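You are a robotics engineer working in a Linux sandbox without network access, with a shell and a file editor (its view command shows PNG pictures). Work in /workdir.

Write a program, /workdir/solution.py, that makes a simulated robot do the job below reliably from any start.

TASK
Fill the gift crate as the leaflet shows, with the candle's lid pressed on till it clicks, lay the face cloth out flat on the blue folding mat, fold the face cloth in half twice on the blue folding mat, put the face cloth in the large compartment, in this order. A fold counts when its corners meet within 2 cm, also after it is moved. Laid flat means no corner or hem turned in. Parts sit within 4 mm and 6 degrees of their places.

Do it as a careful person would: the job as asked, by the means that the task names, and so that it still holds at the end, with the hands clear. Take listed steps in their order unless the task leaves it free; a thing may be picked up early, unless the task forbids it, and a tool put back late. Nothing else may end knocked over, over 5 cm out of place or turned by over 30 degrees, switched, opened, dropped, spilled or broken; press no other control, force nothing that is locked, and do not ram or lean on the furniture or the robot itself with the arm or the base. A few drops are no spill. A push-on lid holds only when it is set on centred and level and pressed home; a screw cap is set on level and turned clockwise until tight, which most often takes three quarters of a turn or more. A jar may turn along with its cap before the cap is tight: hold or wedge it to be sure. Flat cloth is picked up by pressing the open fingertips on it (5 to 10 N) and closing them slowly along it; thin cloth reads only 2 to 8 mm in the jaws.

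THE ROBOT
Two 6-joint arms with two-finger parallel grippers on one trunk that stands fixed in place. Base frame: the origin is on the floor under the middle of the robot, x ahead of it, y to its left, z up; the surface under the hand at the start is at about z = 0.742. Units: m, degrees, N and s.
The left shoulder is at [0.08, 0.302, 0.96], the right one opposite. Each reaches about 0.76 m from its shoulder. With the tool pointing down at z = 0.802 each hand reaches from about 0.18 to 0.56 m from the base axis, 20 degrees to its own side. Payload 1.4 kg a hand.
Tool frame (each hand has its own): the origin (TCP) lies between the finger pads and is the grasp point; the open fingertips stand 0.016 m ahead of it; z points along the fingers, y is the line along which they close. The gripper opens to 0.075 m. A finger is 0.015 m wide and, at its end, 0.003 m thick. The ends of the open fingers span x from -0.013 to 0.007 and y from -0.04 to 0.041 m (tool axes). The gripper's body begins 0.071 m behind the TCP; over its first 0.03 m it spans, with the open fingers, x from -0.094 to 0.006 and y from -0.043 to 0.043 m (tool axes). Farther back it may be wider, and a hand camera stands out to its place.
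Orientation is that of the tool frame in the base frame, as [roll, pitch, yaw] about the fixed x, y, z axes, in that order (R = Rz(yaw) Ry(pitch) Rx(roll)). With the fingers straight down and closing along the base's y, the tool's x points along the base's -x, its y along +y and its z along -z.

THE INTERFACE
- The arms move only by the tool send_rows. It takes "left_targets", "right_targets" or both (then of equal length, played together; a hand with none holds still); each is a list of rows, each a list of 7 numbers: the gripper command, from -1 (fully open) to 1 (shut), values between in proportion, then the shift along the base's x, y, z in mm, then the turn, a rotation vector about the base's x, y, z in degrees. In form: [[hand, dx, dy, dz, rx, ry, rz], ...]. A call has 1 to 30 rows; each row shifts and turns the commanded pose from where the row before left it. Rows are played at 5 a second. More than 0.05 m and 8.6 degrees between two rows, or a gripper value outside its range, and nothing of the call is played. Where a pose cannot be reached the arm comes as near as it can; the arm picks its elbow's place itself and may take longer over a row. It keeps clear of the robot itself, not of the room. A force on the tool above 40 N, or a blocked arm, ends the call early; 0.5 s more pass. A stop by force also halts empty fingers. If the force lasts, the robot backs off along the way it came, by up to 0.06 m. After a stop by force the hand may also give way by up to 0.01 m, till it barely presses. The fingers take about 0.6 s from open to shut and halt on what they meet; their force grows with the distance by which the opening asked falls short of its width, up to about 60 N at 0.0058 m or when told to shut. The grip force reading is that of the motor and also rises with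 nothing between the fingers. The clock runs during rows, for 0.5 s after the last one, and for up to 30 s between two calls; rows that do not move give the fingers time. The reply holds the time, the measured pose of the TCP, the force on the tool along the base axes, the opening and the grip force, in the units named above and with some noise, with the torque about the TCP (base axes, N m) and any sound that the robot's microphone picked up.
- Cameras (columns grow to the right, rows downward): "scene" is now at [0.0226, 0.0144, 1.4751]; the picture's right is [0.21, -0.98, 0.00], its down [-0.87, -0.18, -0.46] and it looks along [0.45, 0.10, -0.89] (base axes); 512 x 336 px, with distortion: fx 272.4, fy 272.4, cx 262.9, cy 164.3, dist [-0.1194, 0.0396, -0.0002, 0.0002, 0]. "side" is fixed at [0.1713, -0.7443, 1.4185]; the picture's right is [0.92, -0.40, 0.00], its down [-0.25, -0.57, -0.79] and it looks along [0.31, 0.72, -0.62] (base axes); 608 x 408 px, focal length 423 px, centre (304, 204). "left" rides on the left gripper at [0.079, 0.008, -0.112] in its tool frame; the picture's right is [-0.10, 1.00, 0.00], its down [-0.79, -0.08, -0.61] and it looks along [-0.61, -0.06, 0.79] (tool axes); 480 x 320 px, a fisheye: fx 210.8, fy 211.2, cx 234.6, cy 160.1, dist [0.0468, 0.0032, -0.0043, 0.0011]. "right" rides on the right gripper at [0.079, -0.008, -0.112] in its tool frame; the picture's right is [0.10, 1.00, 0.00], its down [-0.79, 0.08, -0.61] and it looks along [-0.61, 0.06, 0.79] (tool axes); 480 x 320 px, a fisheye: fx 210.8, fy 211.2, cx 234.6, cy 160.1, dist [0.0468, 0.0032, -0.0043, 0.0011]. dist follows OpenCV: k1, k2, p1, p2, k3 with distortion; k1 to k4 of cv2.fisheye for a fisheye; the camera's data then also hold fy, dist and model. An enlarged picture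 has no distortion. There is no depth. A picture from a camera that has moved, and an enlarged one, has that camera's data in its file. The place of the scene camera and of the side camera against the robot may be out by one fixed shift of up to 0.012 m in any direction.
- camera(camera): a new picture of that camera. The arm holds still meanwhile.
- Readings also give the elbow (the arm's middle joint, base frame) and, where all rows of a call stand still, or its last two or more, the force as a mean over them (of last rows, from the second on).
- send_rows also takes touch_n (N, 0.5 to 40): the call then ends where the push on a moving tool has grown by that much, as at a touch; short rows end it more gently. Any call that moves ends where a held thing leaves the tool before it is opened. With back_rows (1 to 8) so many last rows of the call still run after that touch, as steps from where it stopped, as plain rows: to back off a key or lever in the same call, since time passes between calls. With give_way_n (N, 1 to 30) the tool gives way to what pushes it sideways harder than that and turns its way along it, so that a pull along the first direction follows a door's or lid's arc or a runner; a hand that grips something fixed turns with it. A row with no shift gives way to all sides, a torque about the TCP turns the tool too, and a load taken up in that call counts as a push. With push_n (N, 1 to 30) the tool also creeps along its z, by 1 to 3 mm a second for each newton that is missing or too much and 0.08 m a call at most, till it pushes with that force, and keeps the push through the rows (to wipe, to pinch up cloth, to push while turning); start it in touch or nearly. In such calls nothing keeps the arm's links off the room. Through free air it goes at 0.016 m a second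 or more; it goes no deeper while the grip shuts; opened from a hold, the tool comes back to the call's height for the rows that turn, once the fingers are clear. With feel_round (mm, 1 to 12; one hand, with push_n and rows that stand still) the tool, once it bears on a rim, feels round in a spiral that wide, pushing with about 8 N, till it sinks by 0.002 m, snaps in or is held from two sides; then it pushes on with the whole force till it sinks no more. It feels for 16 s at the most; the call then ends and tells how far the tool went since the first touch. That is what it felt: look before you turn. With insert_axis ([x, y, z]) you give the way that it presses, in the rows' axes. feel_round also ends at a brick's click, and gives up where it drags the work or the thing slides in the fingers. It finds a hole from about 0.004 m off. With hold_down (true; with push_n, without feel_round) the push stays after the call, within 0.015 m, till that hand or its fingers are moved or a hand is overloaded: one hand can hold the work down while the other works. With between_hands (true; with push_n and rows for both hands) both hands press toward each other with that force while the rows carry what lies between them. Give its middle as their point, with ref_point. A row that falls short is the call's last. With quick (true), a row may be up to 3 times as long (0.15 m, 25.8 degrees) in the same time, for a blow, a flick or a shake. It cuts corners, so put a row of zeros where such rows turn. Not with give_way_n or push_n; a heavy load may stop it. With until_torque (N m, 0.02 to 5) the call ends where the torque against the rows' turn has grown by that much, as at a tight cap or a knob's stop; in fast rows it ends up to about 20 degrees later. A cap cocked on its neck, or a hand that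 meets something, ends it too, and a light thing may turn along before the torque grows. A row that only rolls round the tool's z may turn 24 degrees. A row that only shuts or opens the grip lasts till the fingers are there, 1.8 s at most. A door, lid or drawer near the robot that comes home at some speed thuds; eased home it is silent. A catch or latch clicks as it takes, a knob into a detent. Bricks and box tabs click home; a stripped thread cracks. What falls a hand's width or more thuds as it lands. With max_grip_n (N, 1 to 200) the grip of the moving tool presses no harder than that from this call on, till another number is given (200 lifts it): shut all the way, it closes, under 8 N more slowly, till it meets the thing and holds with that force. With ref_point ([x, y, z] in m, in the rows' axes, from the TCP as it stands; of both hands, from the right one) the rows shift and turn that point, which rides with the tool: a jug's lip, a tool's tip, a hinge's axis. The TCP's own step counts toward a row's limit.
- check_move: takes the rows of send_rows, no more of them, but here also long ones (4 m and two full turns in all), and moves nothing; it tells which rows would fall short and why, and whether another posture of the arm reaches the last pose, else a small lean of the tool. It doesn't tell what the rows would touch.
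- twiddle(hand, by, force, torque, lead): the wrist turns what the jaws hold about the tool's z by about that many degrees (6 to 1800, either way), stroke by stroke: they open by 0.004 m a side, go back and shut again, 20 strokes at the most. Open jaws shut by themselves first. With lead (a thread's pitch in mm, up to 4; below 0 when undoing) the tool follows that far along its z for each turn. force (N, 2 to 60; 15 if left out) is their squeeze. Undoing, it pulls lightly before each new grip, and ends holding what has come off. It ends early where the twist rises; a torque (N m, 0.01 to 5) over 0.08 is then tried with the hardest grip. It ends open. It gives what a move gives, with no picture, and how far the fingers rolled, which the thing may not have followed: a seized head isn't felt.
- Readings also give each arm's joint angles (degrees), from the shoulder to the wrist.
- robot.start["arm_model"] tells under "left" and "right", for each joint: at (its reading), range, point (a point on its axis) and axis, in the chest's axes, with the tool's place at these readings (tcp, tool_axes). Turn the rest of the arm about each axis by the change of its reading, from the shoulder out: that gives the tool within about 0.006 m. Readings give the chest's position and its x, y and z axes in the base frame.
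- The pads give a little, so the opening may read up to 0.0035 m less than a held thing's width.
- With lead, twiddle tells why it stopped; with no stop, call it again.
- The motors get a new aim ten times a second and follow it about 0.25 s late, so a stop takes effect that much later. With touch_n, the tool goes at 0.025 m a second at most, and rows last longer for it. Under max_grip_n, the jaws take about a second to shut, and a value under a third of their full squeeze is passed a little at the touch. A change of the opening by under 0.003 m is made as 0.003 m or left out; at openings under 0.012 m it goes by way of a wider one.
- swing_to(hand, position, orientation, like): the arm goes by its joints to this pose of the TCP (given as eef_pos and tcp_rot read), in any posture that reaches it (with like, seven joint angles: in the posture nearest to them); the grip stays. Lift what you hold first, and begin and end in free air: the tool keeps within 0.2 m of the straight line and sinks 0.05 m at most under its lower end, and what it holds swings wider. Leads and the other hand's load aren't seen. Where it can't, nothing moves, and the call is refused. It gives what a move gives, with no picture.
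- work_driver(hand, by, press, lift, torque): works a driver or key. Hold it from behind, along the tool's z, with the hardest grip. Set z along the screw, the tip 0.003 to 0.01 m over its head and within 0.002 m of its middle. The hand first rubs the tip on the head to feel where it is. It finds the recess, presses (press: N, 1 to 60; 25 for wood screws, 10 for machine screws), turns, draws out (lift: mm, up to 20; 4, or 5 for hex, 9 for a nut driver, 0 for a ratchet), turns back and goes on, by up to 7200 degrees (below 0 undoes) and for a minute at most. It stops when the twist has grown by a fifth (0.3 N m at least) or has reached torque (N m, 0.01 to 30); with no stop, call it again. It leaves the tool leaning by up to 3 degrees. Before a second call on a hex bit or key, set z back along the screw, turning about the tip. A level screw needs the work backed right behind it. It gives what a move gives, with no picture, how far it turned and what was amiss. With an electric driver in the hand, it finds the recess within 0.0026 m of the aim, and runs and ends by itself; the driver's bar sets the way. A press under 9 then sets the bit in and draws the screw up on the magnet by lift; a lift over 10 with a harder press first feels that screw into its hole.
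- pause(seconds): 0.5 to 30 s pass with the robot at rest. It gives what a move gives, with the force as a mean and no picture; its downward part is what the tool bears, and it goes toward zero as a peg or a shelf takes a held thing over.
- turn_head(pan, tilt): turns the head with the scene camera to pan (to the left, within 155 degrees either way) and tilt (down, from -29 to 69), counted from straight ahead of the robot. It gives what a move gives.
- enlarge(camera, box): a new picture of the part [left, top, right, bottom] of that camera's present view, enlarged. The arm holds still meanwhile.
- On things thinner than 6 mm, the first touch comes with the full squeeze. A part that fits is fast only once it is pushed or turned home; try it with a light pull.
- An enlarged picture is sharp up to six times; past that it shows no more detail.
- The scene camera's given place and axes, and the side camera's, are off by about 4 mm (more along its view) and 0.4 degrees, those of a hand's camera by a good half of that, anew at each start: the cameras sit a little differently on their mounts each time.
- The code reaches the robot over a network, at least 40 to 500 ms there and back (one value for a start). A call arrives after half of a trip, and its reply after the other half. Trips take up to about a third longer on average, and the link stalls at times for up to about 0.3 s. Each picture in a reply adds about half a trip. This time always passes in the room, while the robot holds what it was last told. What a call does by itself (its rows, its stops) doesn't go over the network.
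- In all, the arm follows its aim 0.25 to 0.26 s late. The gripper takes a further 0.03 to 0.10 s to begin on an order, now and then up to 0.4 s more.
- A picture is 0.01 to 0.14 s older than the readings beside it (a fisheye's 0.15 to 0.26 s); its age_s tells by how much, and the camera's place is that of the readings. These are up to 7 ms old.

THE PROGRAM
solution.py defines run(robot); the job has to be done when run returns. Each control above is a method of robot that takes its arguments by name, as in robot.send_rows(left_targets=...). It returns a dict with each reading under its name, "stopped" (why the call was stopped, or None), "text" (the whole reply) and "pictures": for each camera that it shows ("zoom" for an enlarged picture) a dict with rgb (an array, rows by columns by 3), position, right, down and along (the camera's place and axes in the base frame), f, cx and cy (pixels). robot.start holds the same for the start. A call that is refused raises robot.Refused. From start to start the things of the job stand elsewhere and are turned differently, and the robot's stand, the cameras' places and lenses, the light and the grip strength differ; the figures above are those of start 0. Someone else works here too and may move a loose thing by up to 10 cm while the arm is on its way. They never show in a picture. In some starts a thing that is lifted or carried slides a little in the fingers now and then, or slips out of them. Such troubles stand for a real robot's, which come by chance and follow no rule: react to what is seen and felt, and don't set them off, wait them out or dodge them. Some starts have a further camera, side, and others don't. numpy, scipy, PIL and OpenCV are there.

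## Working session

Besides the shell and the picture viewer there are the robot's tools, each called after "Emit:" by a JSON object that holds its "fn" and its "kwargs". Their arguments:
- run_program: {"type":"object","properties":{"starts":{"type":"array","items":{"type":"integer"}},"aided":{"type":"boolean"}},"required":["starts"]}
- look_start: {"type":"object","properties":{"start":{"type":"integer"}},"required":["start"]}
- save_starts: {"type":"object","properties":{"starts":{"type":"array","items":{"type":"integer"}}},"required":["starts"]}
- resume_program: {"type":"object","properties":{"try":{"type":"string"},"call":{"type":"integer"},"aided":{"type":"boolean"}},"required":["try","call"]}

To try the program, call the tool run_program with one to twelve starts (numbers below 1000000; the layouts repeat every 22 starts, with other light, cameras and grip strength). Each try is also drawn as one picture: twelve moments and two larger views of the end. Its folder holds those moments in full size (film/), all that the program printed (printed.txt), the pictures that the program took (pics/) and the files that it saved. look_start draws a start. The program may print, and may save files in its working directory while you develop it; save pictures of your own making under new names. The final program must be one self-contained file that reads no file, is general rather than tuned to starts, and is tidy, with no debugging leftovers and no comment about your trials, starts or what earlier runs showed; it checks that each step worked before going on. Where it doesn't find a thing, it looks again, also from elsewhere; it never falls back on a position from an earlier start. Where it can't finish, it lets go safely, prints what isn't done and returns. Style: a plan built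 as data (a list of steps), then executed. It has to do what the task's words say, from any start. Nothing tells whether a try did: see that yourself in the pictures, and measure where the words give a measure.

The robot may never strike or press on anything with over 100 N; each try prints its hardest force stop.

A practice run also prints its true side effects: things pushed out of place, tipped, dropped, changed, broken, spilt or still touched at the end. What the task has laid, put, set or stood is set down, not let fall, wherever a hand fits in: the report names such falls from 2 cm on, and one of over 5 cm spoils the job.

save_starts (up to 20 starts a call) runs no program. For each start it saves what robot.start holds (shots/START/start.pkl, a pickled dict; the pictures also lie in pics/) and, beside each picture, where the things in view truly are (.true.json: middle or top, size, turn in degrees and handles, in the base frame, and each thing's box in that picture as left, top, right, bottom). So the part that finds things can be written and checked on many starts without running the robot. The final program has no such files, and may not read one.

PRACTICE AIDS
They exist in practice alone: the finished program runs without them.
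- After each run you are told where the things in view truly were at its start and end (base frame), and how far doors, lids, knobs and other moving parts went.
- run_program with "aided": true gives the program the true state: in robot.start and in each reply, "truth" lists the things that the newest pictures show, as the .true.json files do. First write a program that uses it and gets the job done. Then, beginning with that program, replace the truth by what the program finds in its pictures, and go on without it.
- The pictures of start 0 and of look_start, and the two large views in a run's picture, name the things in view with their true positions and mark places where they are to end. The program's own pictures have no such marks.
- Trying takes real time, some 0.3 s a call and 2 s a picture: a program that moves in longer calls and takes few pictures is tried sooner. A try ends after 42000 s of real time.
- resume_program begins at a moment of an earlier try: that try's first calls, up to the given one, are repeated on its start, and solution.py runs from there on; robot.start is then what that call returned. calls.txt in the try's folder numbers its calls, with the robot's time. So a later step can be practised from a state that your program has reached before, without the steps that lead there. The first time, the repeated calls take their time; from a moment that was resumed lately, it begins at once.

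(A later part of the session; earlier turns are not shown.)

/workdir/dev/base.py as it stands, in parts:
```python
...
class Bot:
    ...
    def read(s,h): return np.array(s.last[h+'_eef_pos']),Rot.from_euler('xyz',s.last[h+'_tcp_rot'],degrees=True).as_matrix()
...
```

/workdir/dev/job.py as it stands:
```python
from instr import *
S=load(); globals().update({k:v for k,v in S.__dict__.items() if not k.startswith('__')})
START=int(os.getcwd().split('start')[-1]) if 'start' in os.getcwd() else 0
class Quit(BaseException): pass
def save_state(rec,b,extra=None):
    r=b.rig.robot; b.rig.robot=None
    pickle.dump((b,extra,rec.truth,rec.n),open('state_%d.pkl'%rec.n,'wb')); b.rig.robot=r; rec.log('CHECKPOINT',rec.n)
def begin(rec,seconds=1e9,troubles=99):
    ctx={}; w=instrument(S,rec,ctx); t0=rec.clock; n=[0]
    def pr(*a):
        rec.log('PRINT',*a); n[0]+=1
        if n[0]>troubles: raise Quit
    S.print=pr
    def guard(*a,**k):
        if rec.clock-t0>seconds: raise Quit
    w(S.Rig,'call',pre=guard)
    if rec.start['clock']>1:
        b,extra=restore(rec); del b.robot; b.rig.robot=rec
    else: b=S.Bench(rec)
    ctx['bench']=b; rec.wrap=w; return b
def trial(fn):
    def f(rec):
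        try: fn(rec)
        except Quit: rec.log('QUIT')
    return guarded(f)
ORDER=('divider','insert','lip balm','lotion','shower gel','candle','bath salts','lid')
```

```bash
cd /workdir && cat src/h_outline.py src/j_main.py
```

```text
# ---------------------------------------------------------------- seeing the cloth

CLOTH_SIDE = 0.276
CLOTH_THICKNESS = 0.004
ENDS = {"far": 1.0, "near": -1.0}


@dataclass
class Corner:
    """A corner of the cloth's outline, the way it points, and its flaw: under 1 where it is sharp and square."""
    point: np.ndarray
    outward: np.ndarray
    flaw: float


class Outline:
    """The outline of the cloth, or of a piece of it, in one picture: a point every millimetre, counter-clockwise from above."""

    def __init__(self, view, z, piece=None):
        mask = largest_blob(cv2.GaussianBlur(np.float32(view.mask("cloth") if piece is None else piece), (0, 0), 1) > 0.5)
        if mask.sum() < 300:
            raise Failed("the face cloth is not to be seen")
        contour = max(cv2.findContours(np.uint8(mask), cv2.RETR_EXTERNAL, cv2.CHAIN_APPROX_NONE)[0], key=len)[:, 0]
        points = view.on_plane(ndimage.gaussian_filter1d(np.float64(contour), 1, 0, mode="wrap"), z)
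        way = np.cumsum(norm(points - np.roll(points, 1, 0)))
        self.points = np.stack([np.interp(np.arange(0, way[-1], 0.001), way, x, period=way[-1]) for x in points.T], 1)
        self.openness = cv2.contourArea(np.float32(self.points[:, :2])) / CLOTH_SIDE ** 2
        self.middle = self.points.mean(0)
        self.normals = np.cross(unit(self.ahead(3) - self.ahead(-3)), UP)
        beside = view.project(self.points + 0.005 * self.normals)
        self.free = view.lookup(~view.fingers, beside)
        self.corners = self.find_corners()
        self.view = view

    def top(self):
        """The outline of the top layer: the largest piece of the cloth that no edge crosses."""
        view = self.view
        cloth, shade = view.mask("cloth"), np.log(view.rgb.mean(2) + 0.01)
        millimetre = 0.001 * view.focal[0] / norm(self.middle - view.pose.p)
        across, down = (cv2.GaussianBlur(shade, (0, 0), x * millimetre, sigmaY=y * millimetre) for x, y in ((1, 4), (4, 1)))
        slope, size = millimetre * np.hypot(np.gradient(across, axis=1), np.gradient(down, axis=0)), int(5 * millimetre) | 1
        piece = grow(largest_blob(shrink(cloth & (slope < max(0.016, 3 * np.median(slope[cloth]))), size)), 2 * size - 1)
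        return Outline(view, MAT_Z + CLOTH_THICKNESS / max(0.25, self.openness), piece)

    def ahead(self, millimetres):
        return np.roll(self.points, -millimetres, 0)

    def turning(self, near, far):
        """The angle by which the outline turns between its stretches so far before and behind each point."""
        before, after = self.ahead(-near) - self.ahead(-far), self.ahead(far) - self.ahead(near)
        return wrap(bearing(after.T) - bearing(before.T))

    def find_corners(self):
        tight, wide = self.turning(0, 6), self.turning(5, 20)
        hidden = ndimage.uniform_filter1d(np.float64(~self.free), 41, mode="wrap")
        flaws = np.maximum(68 - tight, 0) / 15 + ((wide - 88) / 25) ** 2 + ((self.turning(20, 45) - 95) / 65) ** 2 + 5 * hidden
        outward = unit(unit(self.ahead(-5) - self.ahead(-25)) + unit(self.ahead(5) - self.ahead(25)))
        peaks = (tight == ndimage.maximum_filter1d(tight, 25, mode="wrap")) & (wide > 35)
        return [Corner(self.points[i], outward[i], flaws[i]) for i in np.flatnonzero(peaks)]

    def quad(self):
        """The four outermost corners of a cloth that lies about square to the robot, by end and side."""
        tips = {(end, hand): np.argmax(self.points @ (x, y, 0)) for end, x in ENDS.items() for hand, y in SIDE.items()}
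        flaws, quad = np.abs(self.turning(5, 20) - 90) / 10, {}
        for (end, hand), i in tips.items():
            sides = [unit(self.points[i] - self.points[j]) for key, j in tips.items() if (key[0] == end) != (key[1] == hand)]
            quad[end, hand] = Corner(self.points[i], unit(sum(sides)), flaws[i])
        return quad

    def measures(self, depth, width, tolerance):
        """Whether the outline is a rectangle of these shares of the cloth's side."""
        far_left, far_right, near_left, near_right = (corner.point for corner in self.quad().values())
        sides = norm(np.array([far_left - near_left, far_right - near_right, far_left - far_right, near_left - near_right]))
        return (np.abs(sides - CLOTH_SIDE * np.repeat((depth, width), 2)).max() < tolerance
                and abs(self.openness - depth * width) < 0.06)

    def fold_error(self, layers):
        """How far apart the corners of a fold are, by where the top layer's lie and how far they are from its crease."""
        whole, top = ({key: corner.point for key, corner in outline.quad().items()} for outline in (self, self.top()))
        hems = [(("near", hand), ("far", hand)) for hand in HANDS] if layers == 2 else [(("near", "left"), ("near", "right"))]
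        errors = [norm((top[key] - whole[key])[:2]) - 0.001 * layers for key in top]
        for free, creased in hems:
            hem = top[free] - top[creased]
            along = 0.8 * (2 * norm(hem) + 0.005 * layers - CLOTH_SIDE)
            errors.append(np.hypot(along, (top[free] - whole[free]) @ np.cross(unit(hem), UP)))
        return max(errors)

    def outermost(self, way):
        """The tip of the outline that lies farthest that way."""
        return Corner(self.points[np.argmax(self.points @ way)], way, 0)

    def longest_way(self):
        """The direction, toward the left, in which the outline is longest, and that length."""
        return max(((way, np.ptp(self.points @ way)) for way in map(direction, range(0, 180, 5))), key=lambda pair: pair[1])

    def nearest(self, point):
        return self.points[np.argmin(norm(self.points - point))]

    def stretch(self, point, inward, depth):
        """The numbers of the outline's points round this one that lie no deeper inward than so much."""
        offsets = self.points - self.nearest(point)
        return np.flatnonzero(self.free & (norm(offsets) < 0.075) & (offsets @ inward < depth))[::3]

    def shift_in(self, view, stretch, reach, drag=0.0):
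        """How far off a stretch of the outline, dragged so far, shows in another picture; None if it isn't within reach."""
        steps = np.arange(-reach, reach + 1e-6, 0.001)
        shifts = np.array([(x, y, 0) for x in steps for y in steps])
        evidence = (2.0 * view.mask("cloth") - 1) * ~view.fingers
        votes = np.concatenate([np.sign(depth) * view.lookup(evidence, view.project(
            shifts[:, None] + (self.points + drag - depth * self.normals)[stretch])) for depth in (-0.005, -0.0015, 0.0015, 0.005)], 1)
        scores = votes.sum(1) / (np.abs(votes).sum(1) + 0.3 * votes.shape[1]) - 4 * norm(shifts)
        return shifts[scores.argmax()] if scores.max() > 0.3 else None


# ---------------------------------------------------------------- the job

GIFTS = ("lip balm", "lotion", "shower gel", "candle", "bath salts")
SETBACKS = 4


@dataclass
class Step:
    """A step of the job. Its action checks its own result; if that fails, the job goes on so many steps back."""
    words: str
    action: callable
    back: int = 0


def make_plan(bench, packer, folder):
    return [
        Step("calibrate the cameras and arms on the folding mat", bench.calibrate),
        Step("find the crate and what goes in it", bench.survey),
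        Step("slide the divider into its slots", partial(packer.pack, "divider")),
        Step("lay the cork insert behind the divider", partial(packer.pack, "insert")),
        Step("find the gifts again", bench.survey),
        *(Step(f"stand the {name} in its hole", partial(packer.pack, name)) for name in GIFTS),
        Step("press the lid on the candle till it clicks", partial(packer.pack, "lid")),
        Step("lay the face cloth out flat on the mat", folder.spread),
        Step("fold the face cloth in half", partial(folder.fold, 1), back=1),
        Step("fold the face cloth in half again", partial(folder.fold, 2), back=2),
        Step("put the face cloth in the large compartment", folder.stow, back=3),
    ]


def run(robot):
    bench = Bench(robot)
    packer, folder = Packer(bench), Folder(bench)
    plan, done, setbacks = make_plan(bench, packer, folder), 0, 0
    while done < len(plan) and setbacks < SETBACKS:
        step = plan[done]
        try:
            step.action()
            done += 1
        except Exception as failure:
            print(f"Could not {step.words}: {failure}")
            done, setbacks = done - step.back, setbacks + 1
            try:
                packer.free_hands()
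                bench.travel({})
            except Exception as failure:
                print(f"Could not clear the hands: {failure}")
    print("Not done: " + "; ".join(step.words for step in plan[done:]) if done < len(plan) else "All steps are done.")
```

```bash
cd /workdir && cat src/g_crate.py
```

```text
# ---------------------------------------------------------------- filling the crate

@dataclass
class Fit:
    """Where a part belongs in its host's frame, how deep its seat is, how the hand may be tilted, the way in,
    and the force in newtons that presses it home.

    Each point of the way says how far the part's low edge is ahead of the side of the mouth and how deep in it,
    in millimetres, and the part's slant and yaw in degrees. The low edge dips in short of that side and is pushed
    against it, which the soft wrist allows; then the part is brought level.
    """
    host: str
    place: Pose
    depth: float
    tilts: tuple
    way: tuple
    force: float = 8


FITS = {
    "divider": Fit("crate", level((0.066, 0, CRATE_FLOOR), 90), 0.040, (-20, 30),
                   ((-2, 6, 5, 0), (6, 7, 5, 0), (6, 9, 1.5, 0), (6, 10, -1, 0),
                    (6, 11, -1.5, 1.2), (6, 12, -2, -1.2), (3, 15, -1, 0))),
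    "insert": Fit("crate", level((0.1022, 0, CRATE_FLOOR), -90), 0.040, (0, 45),
                  ((-4, 6, 5, 0), (4, 7, 5, 0), (4, 9, 1.5, 0), (3, 13, -1, 0))),
    "lid": Fit("candle", Pose((0, 0, 0.0365)), 0.0075, (15, 35), ((-3, 3.5, -12, 0), (1, 4.5, -12, 0), (2, 4.5, -4, 0), (1, 5.5, 0, 0)), 28),
    **{name: Fit("insert", Pose((x / 1000, 0, 0.012)), 0.014, (30, 40),
                 ((-0.15 * radius, 3.5, 18, 0), (2, 5.5, 18, 0), (3, 5.5, 18, 0), (3, 8, 0, 0)), 28 if name == "candle" else 8)
       for name, (x, radius) in HOLES.items()}}

GRIP_FORCE = 40
CRATE_LEEWAY = 0.043


class Packer:
    """Puts the parts in their places. The right hand seats them; what it can't take as it lies goes by way of the mat."""

    def __init__(self, bench):
        self.bench, self.rig, self.parts = bench, bench.rig, bench.parts
        self.presses = self.slides = self.failures = 0
        self.crate_spot = self.carry = None

    def pack(self, name):
        part, trouble = self.parts[name], None
        self.crate_spot = self.crate_spot or self.parts["crate"].pose
        self.rig.snapped, self.presses, self.slides, self.failures = False, 0, 0, 0
        for _ in range(20):
            try:
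                if trouble:
                    self.free_hands()
                    self.bench.find(self.parts["crate"])
                    self.bench.find(part, self.goal(part), mistrust=0.04 * min(self.failures - 1, 4))
                trouble = None
                if not self.is_home(part):
                    self.advance(part)
                if self.is_home(part):
                    part.seated_in = self.parts[FITS[name].host]
                    if part.round:
                        part.pose = self.goal(part).at_height(part.pose.p[2])
                    return
            except Failed as failure:
                trouble, self.failures = failure, self.failures + 1
                print(f"{name}: {trouble}")
        raise trouble or Failed(f"the {name} does not sit in its place")

    def goal(self, part):
        fit = FITS[part.name]
        return self.parts[fit.host].pose @ fit.place

    def entering(self, part, goal, onward, ahead, dip, slant, yaw=0):
        """The part's pose at a point of its way into the goal."""
        fit = FITS[part.name]
        turn = about(UP, yaw) @ about(np.cross(UP, onward), slant)
        edge = onward * part.half[0] * np.sign(fit.way[0][2])
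        return Pose(goal.p + (fit.depth - dip / 1000) * UP + ahead / 1000 * onward + edge - turn @ edge, turn @ goal.R)

    def entries(self, part, goal):
        """The part's poses right over the goal, ready to enter it with one or the other end first."""
        ways = [self.parts["crate"].pose.R[:, 0]] * 2 if part.round else [goal.R[:, 0], -goal.R[:, 0]]
        return stack([self.entering(part, goal, onward, 0, -10, FITS[part.name].way[0][2]) for onward in ways])

    def is_home(self, part):
        off, top = self.goal(part).inv() @ part.pose, 2 * part.middle
        if part.name == "lid":
            return self.rig.snapped and norm(off.p) < 0.009
        turn = 0 if part.round else abs(wrap(off.yaw, 180 if part.name == "divider" else 360))
        return norm(off(top) - top) < 0.0045 and abs(off.p[2]) < 0.0035 and max(off.lean, turn) < 4

    def stages(self, part):
        """Poses on a free spot of the mat that both hands reach well."""
        mat, things = self.bench.mat, self.bench.things(part)
        spots = mat([(x, y, 0) for x in np.arange(-0.11, 0.1, 0.02) for y in np.arange(-0.1, 0.1, 0.02)])
        room = np.min([thing.distance(spots + 0.01 * UP) for thing in things], 0)
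        spot = spots[np.argmin(norm(spots[:, :2] - (0.37, 0)) - 3 * np.minimum(room, 0.11))]
        poses = [level(spot, yaw) for yaw in ([0] if part.round else range(0, 360, 60))]
        if part.round and part.pose.lean > 45:
            poses += [part.resting(spot, pose.R) for pose in resting_poses(part, True)[::4]]
        return poses

    def advance(self, part):
        """Takes the part one stretch toward its place, or first slides what is out of reach nearer."""
        bench, fit, crate = self.bench, FITS[part.name], self.parts["crate"]
        off = self.goal(part).inv() @ part.pose
        # the candle sits so tight that pulling it out again would take the insert along
        if part.round and norm(off.p[:2]) < 0.005 and off.p[2] < 0.7 * fit.depth and (self.presses < 2 or part.name == "candle"):
            self.press(part)
            return
        planner = Planner(part, bench.arms, bench.things(part), self.failures)
        if self.slide(crate, partial(self.cost_with_crate_at, part)) or self.slide(part, planner.cost_to_take):
            return
        goal = self.goal(part)
        carry = self.carry = planner.carry(goal, self.entries(part, goal), fit.tilts, self.stages(part))
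        if carry is None:
            self.drag(part)
            return
        self.pick(part, carry)
        self.presses = self.failures = 0
        if carry.final:
            self.seat(carry.arm, self.parts[fit.host].pose.inv() @ carry.place)
        else:
            self.set_down(carry.arm, carry.place)

    def cost_with_crate_at(self, part, pose):
        """How hard it is to seat the part with the crate at this pose. At full stretch a hand presses outward as well as down."""
        crate, arm = self.parts["crate"], self.bench.arms["right"]
        moved, candle = pose.p - self.crate_spot.p, pose @ FITS["insert"].place @ FITS["candle"].place
        if norm(moved) > CRATE_LEEWAY and pose is not crate.pose:
            return np.inf
        cost = pose.angle_to(crate.pose) / 3 + 200 * max(0, moved[1]) + 300 * max(0, norm((candle.p - arm.chain.base)[:2]) - 0.535)
        if part.name == "divider":
            goal = pose @ FITS[part.name].place
            cost += Planner(part, self.bench.arms, []).rate("right", goal, self.entries(part, goal))[0].min()
        return cost

    def approach(self, arm, part, grip, width):
        """Brings the hand over the grip and finds the part anew with the hand's own camera."""
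        tool = part.pose @ grip
        centres, radii, _ = HAND_BALLS[arm.hand]
        rise = part.pose(part.hull)[:, 2].max() + 0.015 - (tool(centres)[:, 2] - radii).min()
        self.bench.hover(arm, tool.raised(max(rise, 0.03)), width)
        view = self.rig.look(arm.hand, part.pose(part.hull) if part.round else None, 0.02)
        leeway = doubt(4, 4 if part.round else 2, 0.3, 2 * part.shows_yaw(part.pose))
        if not self.bench.accept(part, track(view, part, part.pose, leeway, self.bench.things())):
            raise Failed(f"the {part.name} is no longer where it was")
        tool = part.pose @ grip
        self.rig.guide(arm, [tool.raised(max(rise - 0.01, 0.02)), tool], ease=3)
        if norm(arm.pose.p - tool.p) > 0.007:
            raise Failed(f"the hand did not get to the {part.name}")

    def slide(self, part, cost_at):
        """Draws the part over the table with shut fingertips, if that brings it into easier reach."""
        mat = Part("mat", "mat", [box(*1000 * MAT_HALF, (-5, 0))], pose=self.bench.mat)
        plan = plan_slide(part, self.bench.arms, self.bench.things(part) + [mat], cost_at, 3 * max(0.3, 1 + self.slides - self.failures))
        if plan is None:
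            return False
        self.slides += 1
        arm, tool, shift, end = plan
        self.approach(arm, part, part.pose.inv() @ tool, 0.0)
        tool, way, steps = arm.aim, unit(shift), np.arange(0.003, 0.03, 0.001)
        gaps = hand_clearance(arm, stack([tool.shifted((step - 0.003) * way) for step in steps]), 0, [part])[0]
        bearing_down = tool.raised(-HOOKS[part.name][2])
        drawn = bearing_down.shifted(shift + steps[np.argmax(gaps <= 0)] * way)
        self.rig.guide(arm, [bearing_down, drawn], 0.03 if part.round else 0.07, rows=2)
        short, eased = np.clip((drawn.p - arm.pose.p) @ way, 0, 0.015), drawn.shifted(-0.006 * way)
        self.rig.guide(arm, [drawn.shifted(short * way)] * 2 + [eased, eased.at_height(tool.p[2] + 0.035)], 0.07, rows=2)
        start = part.pose
        self.bench.settle(part, end)
        self.bench.find(part, start)
        return True

    def drag(self, part):
        """Shuts the jaws on a fallen part, even askew, and drags it toward the free spot of the mat."""
        plan = part.round and plan_drag(part, self.bench.arms, self.bench.things(part), self.stages(part)[0].p)
        if not plan:
            raise Failed(f"there is no way to take the {part.name} as it lies")
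        arm, width, tool, shift = plan
        self.approach(arm, part, part.pose.inv() @ tool, width)
        self.rig.grip({arm.hand: 0.0}, max_grip_n=GRIP_FORCE)
        self.rig.guide(arm, [arm.aim.raised(0.003), arm.aim.shifted(shift + 0.003 * UP)], 0.07, ease=2)
        self.rig.grip({arm.hand: width})
        self.rig.guide(arm, arm.aim.raised(0.05))
        self.bench.settle(part, part.pose.shifted(shift))
        self.bench.find(part)

    def pick(self, part, carry):
        arm, hold = carry.arm, carry.hold
        self.approach(arm, part, carry.grip, hold.width + hold.spare)
        self.rig.grip({arm.hand: 0.0}, max_grip_n=GRIP_FORCE)
        if not max(hold.width - 0.008, 0.0015) < arm.opening < hold.width + 0.004:
            raise Failed(f"the jaws did not close on the {part.name}")
        # the jaws centre the part and turn it square to themselves
        slack = (part.pose @ carry.grip).twist_to(arm.pose) * (1, 0, 1, 0, 1, 0)
        arm.load, arm.held = part, carry.grip.nudged(slack).inv()

    def measure_load(self, arm, view, leeway, slack=0.8):
        """Finds how the load truly lies in the jaws. It can slide along the pads and turn about their normal."""
        part, axes = arm.load, arm.pose.R
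        if arm.opening < 0.0015:
            raise Failed(f"the {part.name} has slipped out of the jaws")
        guess = arm.pose @ arm.held
        swing = np.r_[np.cross(axes[:, 1], guess(part.middle) - arm.pose.p), axes[:, 1]] * np.radians(1)
        freedoms = np.array([np.r_[axes[:, 0], 0, 0, 0] / 1000, np.r_[axes[:, 2], 0, 0, 0] / 1000, swing])
        slack = doubt(slack, slack, 0.6 * slack, 0 if part.round else slack)
        near, far = (track(view, part, guess, freedoms.T @ np.diag(np.square(sizes)) @ freedoms + slack, self.bench.things())
                     for sizes in (np.multiply(leeway, (1, 1, 1.5)), np.minimum(np.multiply(leeway, (3, 3, 9)), 9)))
        sighting = far if far.quality > near.quality + 0.12 else near
        if sighting.quality > 0.4:
            arm.held = arm.pose.inv() @ sighting.pose
        part.pose = arm.pose @ arm.held

    def sight(self, arm, place, leeway, host=None):
        """Measures the load in the jaws, and the host under it. Returns whether the host is where it was."""
        part, things, found = arm.load, self.bench.things(), True
        hull = (arm.pose @ arm.held)(part.hull)
        around = place.p + np.array([(x, y, 0.012) for x in (-0.025, 0.025) for y in (-0.045, 0.045)])
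        view = self.rig.look(arm.hand, np.r_[hull, around] if part.round else None, 0.01)
        edge_on = part.name == "divider"
        self.measure_load(arm, view, 0 if edge_on else leeway)
        if host:
            uncertainty = doubt(1.5 * leeway, 0.75 * leeway, 0.2, 0 if host.round else leeway / 2)
            sighting = track(view, host, host.pose, uncertainty, things)
            if sighting.quality < SURE:
                farther = track(view, host, host.pose, uncertainty + doubt(5, 0, 2 * host.round, 0), things)
                sighting = farther if farther.quality > max(sighting.quality, LIKELY) + 0.12 else sighting
            found = sighting.quality > LIKELY
            if found:
                crate = self.parts["crate"]
                self.bench.settle(crate, crate.pose.shifted(sighting.pose.p - host.pose.p))
                self.bench.settle(host, sighting.pose)
        if edge_on:
            view = self.rig.look("scene", np.r_[hull, place(part.hull)], 0.04)
            if host and found:
                view.pose = host.pose @ track(view, host, host.pose, doubt(2, 0, 0, 0.5), things).pose.inv() @ view.pose
            self.measure_load(arm, view, max(leeway, 1.5), slack=0.3 if host else 1.5)
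        return found

    def set_down(self, arm, place):
        self.bench.hover(arm, place.raised(0.02) @ arm.held.inv())
        self.sight(arm, place, 1.5)
        self.rig.guide(arm, [place.raised(height) @ arm.held.inv() for height in (0.012, -0.0005)], 0.05, ease=2)
        self.let_go(arm)

    def let_go(self, arm):
        """Opens the jaws as far as there is room, and rises clear of what they held."""
        part, tool = arm.load, arm.pose
        part.pose, arm.load = tool @ arm.held, None
        widths = np.minimum(arm.opening + np.array([0.016, 0.012, 0.009, 0.006]), FULL_OPENING)
        things = self.bench.things() if part.holes else self.bench.things(part)
        room = hand_clearance(arm, stack([tool] * len(widths)), widths, things)[0]
        self.rig.grip({arm.hand: widths[np.argmax(np.minimum(room, 0.001))]})
        self.rig.guide(arm, tool.raised(part.pose(part.hull)[:, 2].max() + 0.01 - tool(TIP)[2]))

    def free_hands(self):
        """After a mishap: sets down what is still held, and lifts both hands clear."""
        self.rig.call("pause", seconds=0.5)
        for arm in self.bench.arms.values():
            if arm.load and arm.opening < 0.0015:
                arm.load.pose, arm.load = None, None
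            if not arm.load and arm.width == 0:
                self.rig.grip({arm.hand: min(arm.opening + 0.012, FULL_OPENING)})
            if arm.pose.p[2] < 0.88:
                self.rig.move({arm.hand: arm.aim.raised(0.88 - arm.pose.p[2])}, 0.12)
            self.rig.take_bearings(arm)
        for arm in self.bench.arms.values():
            if arm.load:
                spot = self.stages(arm.load)[0].p
                places = stack([arm.load.resting(spot, about(UP, yaw) @ self.carry.place.R) for yaw in range(0, 360, 10)])
                costs = awkwardness(arm, places @ arm.held.inv(), arm.opening + 0.016, self.bench.things(arm.load), 0.02)
                self.set_down(arm, places[costs.argmin()])

    def seat(self, arm, place):
        """Lines the load up by eye over its place in the host's frame, and works it in from a slant."""
        part, fit, rig = arm.load, FITS[arm.load.name], self.rig
        host, rear = self.parts[fit.host], self.parts["crate"].pose.R[:, 0]
        onward = rear if part.round else (host.pose @ place).R[:, 0] * (1 if arm.held.R[0, 0] > 0 else -1)
        back, _, slant, _ = fit.way[0]

        def tool(*point):
            return self.entering(part, host.pose @ place, onward, *point) @ arm.held.inv()

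        def sunk():
            self.sight(arm, host.pose @ place, 1 if part.round else 2, None if host.round else host)
            off = (host.pose @ place).inv() @ part.pose
            high = off.p[2] + (0 if part.round else np.abs(off.R[2, :2]) @ part.half[:2])
            return (fit.depth - high) * (norm(off.p[:2]) < 0.008)

        self.bench.hover(arm, tool(back, -18, slant))
        if not self.sight(arm, host.pose @ place, 2, host):
            raise Failed(f"the {host.name} is no longer where it was")
        for attempt in range(6):
            last = stack([tool(0, 1000 * fit.depth - 3, 0)])
            if arm.margin(last)[0] < 0.3 or np.min(hand_clearance(arm, last, arm.opening, self.bench.things(part))) < -0.0035:
                raise Failed(f"the {part.name} has shifted too far in the jaws")
            aside = 0.0004 * attempt * direction(137 * attempt)
            for _ in range(3):
                rig.guide(arm, tool(back, -5, slant).shifted(aside), 0.06, ease=3)
                rig.come_to_rest(arm)
                self.sight(arm, host.pose @ place, 0.7, host)
                if norm((part.pose.p - tool(back, -5, slant)(arm.held.p) - aside)[:2]) < 0.0015:
                    break
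            rig.guide(arm, [tool(*point).shifted(aside) for point in fit.way], 0.04, rows=2, rest=1)
            if sunk() > (0.002 if host.round else 0.003):
                bias = (0.0005 * onward + 0.0012 * rear) * (not host.round)
                rig.guide(arm, tool(0, 1000 * fit.depth + 1.5, 0).shifted(bias), 0.05, ease=2)
                if sunk() > max(fit.depth - 0.006, 0.003):
                    break
            rig.guide(arm, arm.aim.raised(tool(0, -10, 0).p[2] - arm.aim.p[2]), 0.08, ease=2)
            self.sight(arm, host.pose @ place, 2, host)
        else:
            raise Failed(f"the {part.name} did not go in")
        self.let_go(arm)
        if host.round:
            self.press(part)
        else:
            self.inspect(part)

    def press(self, part):
        """Presses on the part's top with shut fingertips, toward its high side."""
        arm = self.bench.arms["right"]
        top = part.pose(2 * part.middle) - 0.07 * at_height(part.pose.R[:, 2], 0)
        out = bearing(top - arm.chain.base)
        axes = [attitude(out, tilt, roll) for tilt in range(10, 41, 5) for roll in range(-90, 91, 30)]
        tools = stack([Pose(top - R @ TIP, R) for R in axes])
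        things = self.bench.things(part, self.parts["candle"])
        tool = tools[np.argmin(awkwardness(arm, tools.raised(-0.008), 0, things, 0.03) + 20 * tools.R[:, 2, 2])]
        self.approach(arm, part, part.pose.inv() @ tool, 0.0)
        tool = arm.aim
        self.rig.play({arm.hand: []}, 12, push_n=FITS[part.name].force + min(2 * self.presses, 2), insert_axis=[0, 0, -1])
        self.presses += 1
        self.rig.move({arm.hand: arm.aim.at_height(tool.p[2] + 0.05)}, 0.1)
        self.rig.take_bearings(arm)
        self.inspect(part)

    def review(self, part):
        """Finds how the part and all that it sits in truly lie; returns whether the part shows."""
        guesses, lean = [level(at_height(part.pose.p, TABLE_Z), part.pose.yaw)], 0
        if part.name in FITS:
            self.review(self.parts[FITS[part.name].host])
            goal = self.goal(part)
            guesses, lean = ([guesses[0].at_height(goal.p[2])], 0) if part.seated_in else ([goal, part.pose], 1.5)
        if part.round and part.seated_in:
            return True
        return self.bench.accept(part, self.bench.close_look(part, guesses, doubt(2.5, lean, lean, 0 if part.round else 1)))

    def inspect(self, part):
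        self.bench.travel({})
        if not self.review(part):
            raise Failed(f"the {part.name} is not seen in its place")
```

```bash
cd /workdir && cat src/f_bench.py && cat dev/clothlog.py && cat dev/var.py
```

```text
# ---------------------------------------------------------------- the workplace

PARKED = {hand: Pose((0.26, 0.50 * SIDE[hand], 0.95), attitude(0, 10)) for hand in HANDS}
HEAD_TILT = 54
SURE, LIKELY = 0.68, 0.5

# hand poses for calibration: offset from the mat's middle (y toward the hand's side), inward heading, tilt
CALIBRATION = (((-0.02, 0.16, 0.14), 40, 10), ((0.06, 0.16, 0.12), 0, 25), ((0.11, 0.16, 0.12), 35, 35),
               ((0.0, 0.15, 0.12), 95, 15), ((-0.07, 0.15, 0.12), 40, 25))


class Bench:
    """Knows what stands where on the table, and takes the hands about among it."""

    def __init__(self, robot):
        self.rig = Rig(robot)
        self.arms = self.rig.arms
        self.parts = make_parts()
        self.fixtures = {"trunk": Part("trunk", "", [box((0, 160), 420, (700, 970))], pose=Pose()),
                         "holder": Part("holder", "", [box(45, 25, (0, 17))]),
                         "leaflet": Part("leaflet", "white", [box(3, 210, (0, 300))]),
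                         "heap": Part("heap", "cloth", [cylinder(90, (0, 35)), cylinder(60, (0, 55))])}
        self.mat = None

    def things(self, *but):
        return [thing for thing in (*self.parts.values(), *self.fixtures.values())
                if thing.pose is not None and thing not in but]

    def find_mat(self):
        """Finds the mat and fixes the head camera's seat by its grid. Returns points of bare table."""
        rig = self.rig
        rig.move(PARKED)
        table = CHART[100:350:10, 80:620:10].reshape(-1, 3) + TABLE_Z * UP
        for pan in (0, 15, -15):
            whole = rig.turn_head(pan, HEAD_TILT)
            rig.balance("scene", whole, table)
            rough = rough_mat(whole)
            if rough is None:
                continue
            view = rig.look("scene", rough([(x, y, 0) for x in (-0.18, 0.18) for y in (-0.19, 0.19)]))
            camera = locate_camera(view, rough, 0.015, 1.5)
            if camera is not None:
                seen = view.reported @ camera.inv() @ rough
                self.mat = level(view.on_plane(view.project(seen.p), MAT_Z), seen.yaw)
                rig.head_seat = view.reported.inv() @ self.mat @ rough.inv() @ camera
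                self.note_fixtures(rig.place_camera("scene", whole))
                return table[whole.lookup(shrink(whole.mask("table"), 5), whole.project(table))]
        raise Failed("the folding mat is not to be seen")

    def note_fixtures(self, view):
        foot = leaflet_foot(view, self.mat)
        self.fixtures["leaflet"].pose = foot and foot @ Pose(R=about(EY, 15))
        cloth = CHART[largest_blob(shrink(chart_of(view, view.mask("cloth"), TABLE_Z + 0.02), 5))]
        self.fixtures["heap"].pose = level(at_height(cloth.mean(0), TABLE_Z)) if len(cloth) else None

    def calibrate(self):
        """Ties the head camera and both arms to the mat's grid."""
        table = self.find_mat()
        for index, (offset, heading, tilt) in enumerate(CALIBRATION * 2):
            poses = {}
            for hand, arm in self.arms.items():
                pose = Pose(self.mat(np.multiply(offset, (1, SIDE[hand], 1 + index // 5 * 0.3))),
                            attitude(-heading * SIDE[hand], tilt))
                nearer = stack([pose.shifted(-0.01 * step * EX) for step in range(20)])
                poses[hand] = nearer[np.argmax(arm.margin(nearer) > 5)]
            self.rig.move(poses, ease=4)
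            for hand, arm in self.arms.items():
                view = self.rig.look(hand)
                if index == 0:
                    self.rig.balance(hand, view, table)
                camera = locate_camera(view, self.mat)
                if camera is not None:
                    arm.learn(camera)
            if index >= 4 and all(len(arm.sightings) >= 4 for arm in self.arms.values()):
                return
        raise Failed("the hand cameras can't make out the mat's grid")

    def travel(self, targets, widths=None, ease=0):
        """Takes the hands over everything to their targets; a hand with no target is parked."""
        paths = {}
        for hand, arm in self.arms.items():
            target = targets.get(hand, PARKED[hand])
            if hand in targets or norm(target.p - arm.aim.p) > 0.01:
                paths[hand] = plan_way(arm, target, self.things(arm.load))
        stopped = paths and self.rig.move(paths, ease=ease, widths=widths)
        if stopped:
            raise Failed(f"a hand was stopped on its way: {stopped}")

    def hover(self, arm, pose, width=None):
        """Takes the hand to the pose and lets it come to rest there."""
        self.travel({arm.hand: pose}, {arm.hand: arm.width if width is None else width}, ease=4)
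        self.rig.come_to_rest(arm)

    def settle(self, part, pose):
        """Notes the part's pose; what is seated in it goes along."""
        for other in self.parts.values():
            if other.seated_in is part:
                self.settle(other, pose @ part.pose.inv() @ other.pose)
        part.pose = pose

    def close_look(self, part, poses, leeway=None):
        """The best sighting of the part near one of the poses in an enlarged picture from the head."""
        view = self.rig.look("scene", poses[0](part.hull), 0.035)
        leeway = doubt(5, 1, 0, 4 * part.shows_yaw(poses[0])) if leeway is None else leeway
        return best_of(track(view, part, pose, leeway, self.things()) for pose in poses)

    def accept(self, part, sighting, least=LIKELY):
        """Notes where the part is if the sighting is good enough; returns whether it is."""
        good = sighting is not None and sighting.quality > least
        if good:
            self.settle(part, sighting.pose)
        return good

    def tiles(self, x=0.12):
        return [self.rig.look("scene", self.mat([(x, y + 0.2, 0), (x, y - 0.2, 0), (x + 0.24, y, 0.03), (x - 0.27, y, 0)]))
                for y in (0.38, 0, -0.38)]

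    def outlooks(self):
        """Sets of pictures of the table: from the head, from the head turned to each side, and from the hands."""
        self.travel({})
        yield self.tiles() + self.tiles(-0.08)
        yield [self.rig.look("scene")]
        for hand, side in SIDE.items():
            self.travel({hand: Pose((0.36, 0.05 * side, 0.95), attitude(0, 20))})
            self.rig.turn_head(35 * side, HEAD_TILT)
            views = [self.rig.look("scene", (x, 0.58 * side, TABLE_Z), 0.16) for x in (0.35, 0.65)]
            self.rig.turn_head(0, HEAD_TILT)
            yield views
        for heading in (-25, 25):
            self.travel({hand: Pose((0.5, 0.3 * side, 0.93), attitude(heading * side, 10)) for hand, side in SIDE.items()})
            views = [self.rig.look(hand) for hand in HANDS]
            self.travel({})
            yield views

    def find(self, part, *guesses, mistrust=0.0):
        """Looks for the part where it was, then at the guesses and all over the table, any way up. Mistrust makes it look longer."""
        self.travel({})
        best = part.pose and self.close_look(part, [part.pose])
        if self.accept(part, best, SURE + mistrust):
            return
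        best = best_of([best] + [self.close_look(part, [pose]) for pose in guesses])
        for views in self.outlooks():
            rough = filter(None, (spot(view, part, self.things(), upright=part.name == "crate") for view in views))
            best = best_of([best] + [self.close_look(part, half_turns(part, s.pose, False)) for s in rough if s.quality > 0.4])
            if self.accept(part, best, 0.6 + mistrust):
                return
        if not self.accept(part, best):
            raise Failed(f"the {part.name} is not to be seen")

    def survey(self):
        """Brings the poses of the crate and the loose parts up to date, as far as they show from the head."""
        self.travel({})
        views = self.tiles()
        loose = [part for part in self.parts.values() if not part.seated_in]
        # a part that stands behind another shows more surely once the other is known
        for _ in range(2):
            loose = [part for part in loose
                     if not self.accept(part, best_of(spot(view, part, self.things(), upright=True) for view in views), SURE)]
        for part in loose:
            if part.pose is None:
                self.find(part)
        divider = self.parts["divider"]
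        if not divider.seated_in:
            self.fixtures["holder"].pose = divider.pose.at_height(TABLE_Z)
from job import *
def log_cloth(rec,b,peek=True):
    w=rec.wrap; log=rec.log; mm=lambda v:(np.asarray(v)*1000).round().astype(int).tolist(); of=open('outlines.pkl','wb')
    def say(tag):
        t=rec.truth['face cloth']; log(' CLOTH',tag,mm(np.array(t['own_corners'])-rec.truth['blue folding mat']['top']),'top',round(1000*(t['top_z']-.742)),'open',t['lies_open'])
    def looked(o,f,layers=1):
        o=f.outline; say('look'); q=o.quad(); pickle.dump((rec.n,o.points,b.rig.gains['scene'],(b.rig.head_seat.p,b.rig.head_seat.R),(b.mat.p,b.mat.R)),of); of.flush()
        log('  quad',[mm(b.mat.local(q[k].point)[:2]) for k in(('near','left'),('near','right'),('far','right'),('far','left'))],'area %.2f'%o.openness,'corners',[(*mm(b.mat.local(c.point)[:2]),round(float(c.flaw),1)) for c in o.corners if c.flaw<3.5])
    w(S.Folder,'look',post=looked)
    def desc(s):
        def att(T):
            y=T.R[:,1]*np.sign(s.poses[0].R[:,1]@-s.nip.inward); return '%d/%d/%d'%(bearing(y),np.degrees(np.arcsin(y[2])),np.degrees(np.arctan2(-T.R[2,0],-T.R[2,2])))
        return '%s %.1f %s %s > %s %s'%(s.arm.hand[0],s.cost,mm(b.mat.local(s.nip.anchor)[:2]),att(s.poses[0]),mm(b.mat.local(s.poses[-1](TIP))),att(s.poses[-1])) if s.cost<np.inf else s.arm.hand[0]+' NO@%d'%(len(s.poses)-1)
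    w(S.Folder,'perform',pre=lambda f,ss,**k:log('PERFORM',' | '.join(map(desc,ss))))
    w(S.Outline,'shift_in',post=lambda r,*a:log('  shift',None if r is None else mm(r[:2])))
    def hands(tag,pic):
        def f(*a,**k):
            ss=[x for x in a if isinstance(x,(tuple,list))][-1]
            log('  '+tag,' | '.join('%s o %.1f F %s tip %s'%(s.arm.hand[0],s.arm.opening*1000,s.arm.force.round(),mm(b.mat.local(s.arm.pose(TIP)))) for s in ss))
            if pic and peek:
                for s in ss: b.rig.look(s.arm.hand,s.arm.pose(TIP),pic)
                say(tag)
        return f
    w(S.Folder,'pinch',post=hands('pinched',.06)); w(S.Folder,'carry',post=hands('carried',.08))
    w(S.Folder,'line_up',post=hands('lined',.09)); w(S.Folder,'let_go',post=hands('released',.1))
    return say
"""corner offsets from the bottom corner after each step: D C B"""
import re,glob,sys,numpy as np
def nums(s): return [float(x) for x in re.findall(r'-?\d+\.?\d*',s)]
for d in sorted(glob.glob('/workdir/runs/%s_start*'%sys.argv[1])):
    tag='';order=None;out=[]
    for l in open(d+'/log.txt'):
        l=re.sub(r'^\[\d+ \d+s\] *','',l).strip()
        if l.startswith(('SPREAD','FOLD','STOW','VARIANT')): tag=l[0]+''.join(l.split()[1:2]) if l!='STOW' else 'ST'
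        if l.startswith('PRINT'): out.append('!'+l[6:60].replace('face cloth','').replace('Could not','')[:32])
        if l.startswith('fold_error'): out.append('e%.0f'%nums(l)[0])
        if l.startswith('CLOTH look'):
            c=np.reshape(nums(l.split('top')[0]),(4,3)); op=nums(l)[-1]
            if op>.9: order=[np.argmax(c[:,:2]@u) for u in((-1,1),(1,1),(1,-1),(-1,-1))]
            if tag=='S' or order is None: out.append('%s%.2f'%(tag,op)); continue
            c=c[order].astype(int); f=lambda v:'(%d,%d)'%tuple(v[:2])
            out.append('| '+tag+' '+(f(c[1]-c[0])+f(c[2]-c[3]) if op>.42 else ''.join(f(x-c[0]) for x in c[1:])+'z%d/%d'%(c[0,2],c[3,2])))
    print(d[-3:],' '.join(out))
```

```bash
cd /workdir && cat > dev/recov.py <<'E'
"""sequence of recovery strokes with openness after each"""
import re,glob,sys
for d in sorted(glob.glob('/workdir/runs/0[23]*_start*')):
    if d.split('/')[-1][:3]<sys.argv[1]: continue
    try: L=open(d+'/log.txt').read().splitlines()
    except: continue
    if not any('by_one_corner' in l or 'by_diagonal' in l for l in L): continue
    out=[];last=''
    for l in L:
        l=re.sub(r'^\[\d+ \d+s\] *','',l).strip()
        if l.startswith('by_'): last=l.split()[0][3:].replace('_corners','').replace('_corner','')+('R' if 'Ridge' in l else '')
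        if l.startswith(('FOLD','STOW')): last=l[0]+l[-1]
        if l.startswith('PRINT'): out.append('!')
        if l.startswith('CLOTH look'): out.append('%s:%s'%(last,l.split()[-1])); last=''
    print(d.split('/')[-1],' '.join(out))
E
python3 dev/recov.py 023
```

```text
023_start286 :0.34 two:0.58 two:0.99 F1:0.52 F2:0.28 SW:0.28 :0.28 ! oneR:0.28 one:0.28 one:0.28 ! oneR:0.28 one:0.28 one:0.28 ! oneR:0.28 one:0.28 one:0.28 ! oneR:0.28 one:0.28 one:0.28 ! :0.28 ! oneR:0.28 one:0.28 one:0.28
023_start287 :0.33 two:0.99 F1:0.51 F2:0.28 SW:0.26 :0.26 oneR:0.5 diagonal:0.56 tip:0.82 ! ! ! two:0.83 ! two:0.85
023_start291 :0.33 two:1.0 F1:0.51 F2:0.27 ! :0.27 oneR:0.55 one:0.48 diagonal:0.52 tip:0.94
023_start293 :0.33 two:1.0 F1:0.5 F2:0.29 SW:0.3 :0.3 oneR:0.25 one:0.5 diagonal:0.54
023_start294 :0.34 two:0.99 F1:0.5 F2:0.29 SW:0.29 :0.29 oneR:0.47 one:0.54 diagonal:0.38
023_start296 :0.32 two:1.0 F1:0.52 F2:0.3 ! :0.3 oneR:0.39 one:0.4 one:0.27 diagonal:0.27 diagonal:0.27 diagonal:0.27 diagonal:0.27 ! :0.27 diagonal:0.27 diagonal:0.27 diagonal:0.27 diagonal:0.27 ! :0.27 diagonal:0.27 diagonal:0.27 diagonal:0.27 diagonal:0.27 ! !
023_start301 :0.33 two:1.0 F1:0.51 F2:0.27 :0.27 oneR:0.4 one:0.39 one:0.37
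023_start302 :0.33 two:1.0 F1:0.51 F2:0.27 SW:0.26 :0.26 oneR:0.44 diagonal:0.34 tip:0.67
024_start308 :0.34 two:0.56 two:0.99 F1:0.52 F2:0.28 SW:0.28 ! :0.28
024_start318 :0.32 two:1.0 F1:0.53 F2:0.27 :0.38 ! :0.38 oneR:0.48
024_start321 :0.34 two:1.0 F1:0.52 F2:0.28 :0.33 ! :0.33 oneR:0.46 !
024_start329 :0.33 two:1.0 F1:0.51 F2:0.29 :0.39 ! :0.39 two:0.37
033_start413 :0.33 two:0.57 ! two:0.33 oneR:0.39 one:0.43 one:0.55 diagonal:0.54 two:0.57 two:0.57 diagonal:0.55 two:0.54 two:0.56 diagonal:0.56 tip:0.94 ! two:0.96 diagonal:0.5
```

```bash
cd /workdir && cat dev/est.py dev/inbox.py dev/pics.py; ls runs/032_start1016 | head -20; ls runs/031_start387; du -sh runs
```

```text
from looks import *
K=(('near','left'),('near','right'),('far','right'),('far','left'))
f=lambda v:','.join('%d'%round(x) for x in v).ljust(8)
def rows(runs):
    prev=None
    for L in cached(runs):
        if prev and prev['d']!=L['d']: prev=None
        n={'SP':1,'FO1':2}.get(L['step'],4); v=view(L); mat=Pose(*L['mat']); c=L['c']
        o=Outline(v,MAT_Z+.002*n); t=Outline(v,MAT_Z+.004*n+.003*(L['step']=='ST'),top_layer(v,o.middle))
        q,tq=[np.array([1000*mat.local(x.quad()[k].point)[:2] for k in K]) for x in(o,t)]
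        if n==1: order=[np.argmax(c[:,:2]@u) for u in((-1,1),(-1,-1),(1,-1),(1,1))]; flat=q
        r=dict(d=L['d'],step=L['step'],q=q,t=tq,c=c[order][:,:2],prev=prev,flat=flat,open=o.openness); yield r; prev=r
if __name__=='__main__':
  R=list(rows(sys.argv[1:]))
  for st in('FO1','FO2','ST'):
    for r in R:
        if r['step']!=st or (st!='FO1' and r['open']>.4): continue
        A,B,C,D=r['c']; q,t,p=r['q'],r['t'],r['prev']['q']; sd=lambda x:norm(x-np.roll(x,-1,0))
        if st=='FO1': print(r['d'],'true',f(D-A),f(C-B),'vs prev',f(t[0]-p[0]),f(t[1]-p[1]),'vs all',f(t[0]-q[0]),f(t[1]-q[1]),'len',f((sd(r['flat'])-2*sd(t))[[3,1]]))
        else: print(r['d'],st,'B',f(B-A),'C',f(C-A),'D',f(D-A),'vs prev',f(t[0]-p[0]) if st=='FO2' else '','vs all',*[f(x) for x in t-q],'len',f(sd(t)))
"""final cloth outline relative to the compartment"""
from looks import *
for L in cached(sys.argv[1:]):
    if L['step']!='ST': continue
    C=calls('/workdir/runs/'+L['d'].replace('_','_start')); cr=[t for c in C if c for t in c[2].get('truth',[]) if t['name']=='gift crate'][-1]; mt=[t for c in C if c for t in c[2].get('truth',[]) if t['name']=='blue folding mat'][-1]
    v=view(L); mat=Pose(*L['mat']); o=Outline(v,MAT_Z+.012); p=1000*(mat.local(o.points)+mt['top']-cr['centre']-COMPARTMENT)[:,:2]
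    print(L['d'],'x',p[:,0].min().round(),p[:,0].max().round(),'y',p[:,1].min().round(),p[:,1].max().round(),'corners',(L['c'][:,:2].mean(0)+1000*(np.array(mt['top'])-cr['centre']-COMPARTMENT)[:2]).round(),L['c'][:,2])
"""a Bench rebuilt from the pictures of a run without calls.pkl"""
from job import *
import json
def pic(d,n):
    f=glob.glob('/workdir/runs/%s/pics/%03d_*.png'%(d,n))[0] if isinstance(n,int) else '/workdir/runs/%s/pics/%s.png'%(d,n)
    return {**json.load(open(f[:-3]+'json')),'rgb':cv2.imread(f)[...,::-1].copy()}
class Stub:
    Refused=RuntimeError
    def __init__(s,d): s.d=d; s.q=[3,4]; s.start=pickle.load(open('/workdir/shots/%d/start.pkl'%(int(d.split('start')[1])%22),'rb'))
    def __getattr__(s,name):
        def f(**k):
            if name in('camera','enlarge'): p=pic(s.d,s.q.pop(0)); return {'pictures':{'zoom':p,k['camera']:p}}
            return {'stopped':None,'text':''}
        return f
def bench_of(d):
    r=Stub(d); b=Bench(r); b.find_mat(); return b,r
calls.txt
film
film.png
pics
printed.txt
solution.py
calls.pkl
calls.txt
film
film.png
lags.txt
log.txt
outlines.pkl
pics
printed.txt
solution.py
state_125.pkl
state_222.pkl
state_23.pkl
state_249.pkl
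state_278.pkl
state_305.pkl
state_356.pkl
state_385.pkl
state_455.pkl
state_477.pkl
state_495.pkl
state_514.pkl
tracks.pkl
39G	runs
```

```bash
cd /workdir && cat src/b_view.py | head -120
```

```text
# ---------------------------------------------------------------- pictures

TABLE_Z = 0.740
MAT_Z = 0.742
MAT_HALF = np.array([0.165, 0.170])
GRID_PITCH = 0.05
TABLE_GREEN = np.array([0.83, 1.0, 0.87])

# hue and its tolerance in degrees, least and greatest saturation, least brightness
COLOURS = {
    "mat": (214, 14, 0.30, 0.80, 0.15),
    "table": (130, 45, 0.06, 0.33, 0.22),
    "cloth": (341, 14, 0.17, 0.75, 0.18),
    "wood": (33, 12, 0.20, 0.75, 0.20),
    "cork": (27, 11, 0.36, 0.80, 0.12),
    "white": (0, 181, -1.0, 0.20, 0.30),
    "blue": (214, 14, 0.52, 1.00, 0.25),
    "green": (121, 20, 0.32, 0.90, 0.18),
    "orange": (22, 10, 0.58, 1.00, 0.25),
    "purple": (268, 20, 0.27, 0.90, 0.15),
    "gold": (52, 16, 0.40, 1.00, 0.15),
}


def square(size):
    return np.ones((size, size), np.uint8)


def grow(mask, size):
    return cv2.dilate(mask.astype(np.uint8), square(size)) > 0


def shrink(mask, size):
    return cv2.erode(mask.astype(np.uint8), square(size)) > 0


def largest_blob(mask):
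    count, labels, stats, _ = cv2.connectedComponentsWithStats(mask.astype(np.uint8))
    return labels == 1 + np.argmax(stats[1:, 4]) if count > 1 else mask > 0


def pixels_of(mask):
    return np.argwhere(mask)[:, ::-1].astype(float)


def thin_out(rows, count):
    return rows[np.random.default_rng(0).permutation(len(rows))[:count]]


class View:
    """A picture with its lens and the pose of its camera (x right, y down, z ahead)."""

    def __init__(self, picture, gains=1.0):
        self.rgb = picture["rgb"].astype(np.float32) / 255
        self.size = np.array(self.rgb.shape[1::-1])
        self.focal = np.array([picture["f"], picture.get("fy", picture["f"])])
        self.centre = np.array([picture["cx"], picture["cy"]]) - 0.5
        self.lens, self.dist = picture.get("model"), picture.get("dist")
        self.reported = Pose(picture["position"],
                             orthonormal(np.c_[picture["right"], picture["down"], picture["along"]]))
        self.pose = self.reported
        self.tint(gains)

    def tint(self, gains):
        self.rgb = self.rgb * np.float32(gains)
        self.smooth = cv2.GaussianBlur(self.rgb, (0, 0), 0.9)
        self.hsv = cv2.cvtColor(self.smooth, cv2.COLOR_RGB2HSV)
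        self.gradients = [cv2.Sobel(self.smooth, -1, dx, 1 - dx, scale=1 / 8) for dx in (1, 0)]
        self.grain = max(0.008, 3 * np.median(norm(self.gradients[0][::4, ::4])))
        dark = (self.hsv[..., 2] < 0.27) & (self.hsv[..., 1] * self.hsv[..., 2] < 0.05)
        self.fingers = grow(shrink(dark, 5), 11)

    def _stretch(self, r):
        k, s = self.dist, r * r
        if self.lens == "fisheye":
            return 1 + s * (k[0] + s * (k[1] + s * (k[2] + s * k[3])))
        return 1 + s * (k[0] + s * k[1]) if self.lens == "radial" else np.ones_like(r)

    def image_of(self, local):
        """Pixels of points given in the camera's axes."""
        across = norm(local[..., :2])[..., None] + 1e-12
        ahead = local[..., 2:]
        r = np.arctan2(across, ahead) if self.lens == "fisheye" else across / np.maximum(ahead, 1e-3)
        return local[..., :2] / across * r * self._stretch(r) * self.focal + self.centre

    def project(self, points):
        return self.image_of(self.pose.local(points))

    def local_rays(self, pixels):
        flat = (np.asarray(pixels, float) - self.centre) / self.focal
        seen = r = norm(flat)[..., None] + 1e-12
        for _ in range(8 if self.lens else 0):
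            r = seen / self._stretch(r)
        angle = r if self.lens == "fisheye" else np.arctan(r)
        return np.concatenate([flat / seen * np.sin(angle), np.cos(angle)], -1)

    def on_plane(self, pixels, z):
        return meet_plane(self.pose, self.local_rays(pixels), z)

    def contains(self, pixels, border=0):
        return ((pixels >= border) & (pixels <= self.size - 1 - border)).all(-1)

    def lookup(self, image, pixels):
        """The nearest pixel's value, and zero outside the picture."""
        at = np.clip(np.rint(pixels), 0, self.size - 1).astype(int)
        return image[at[..., 1], at[..., 0]] * self.contains(pixels)

    def white_balance(self, table_points):
        """Gains that turn the commonest colour at these points into the table's green."""
        pixels = self.project(table_points)
        at = np.rint(pixels[self.contains(pixels)]).astype(int)
        colours = self.smooth[at[:, 1], at[:, 0]]
        logs = np.log(TABLE_GREEN / colours[colours.min(1) > 0.2])
        logs -= logs.mean(1, keepdims=True)
        alike = max(cKDTree(logs).query_ball_point(logs, 0.03), key=len)
        return np.exp(np.median(logs[alike], 0))

    def mask(self, colour):
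```

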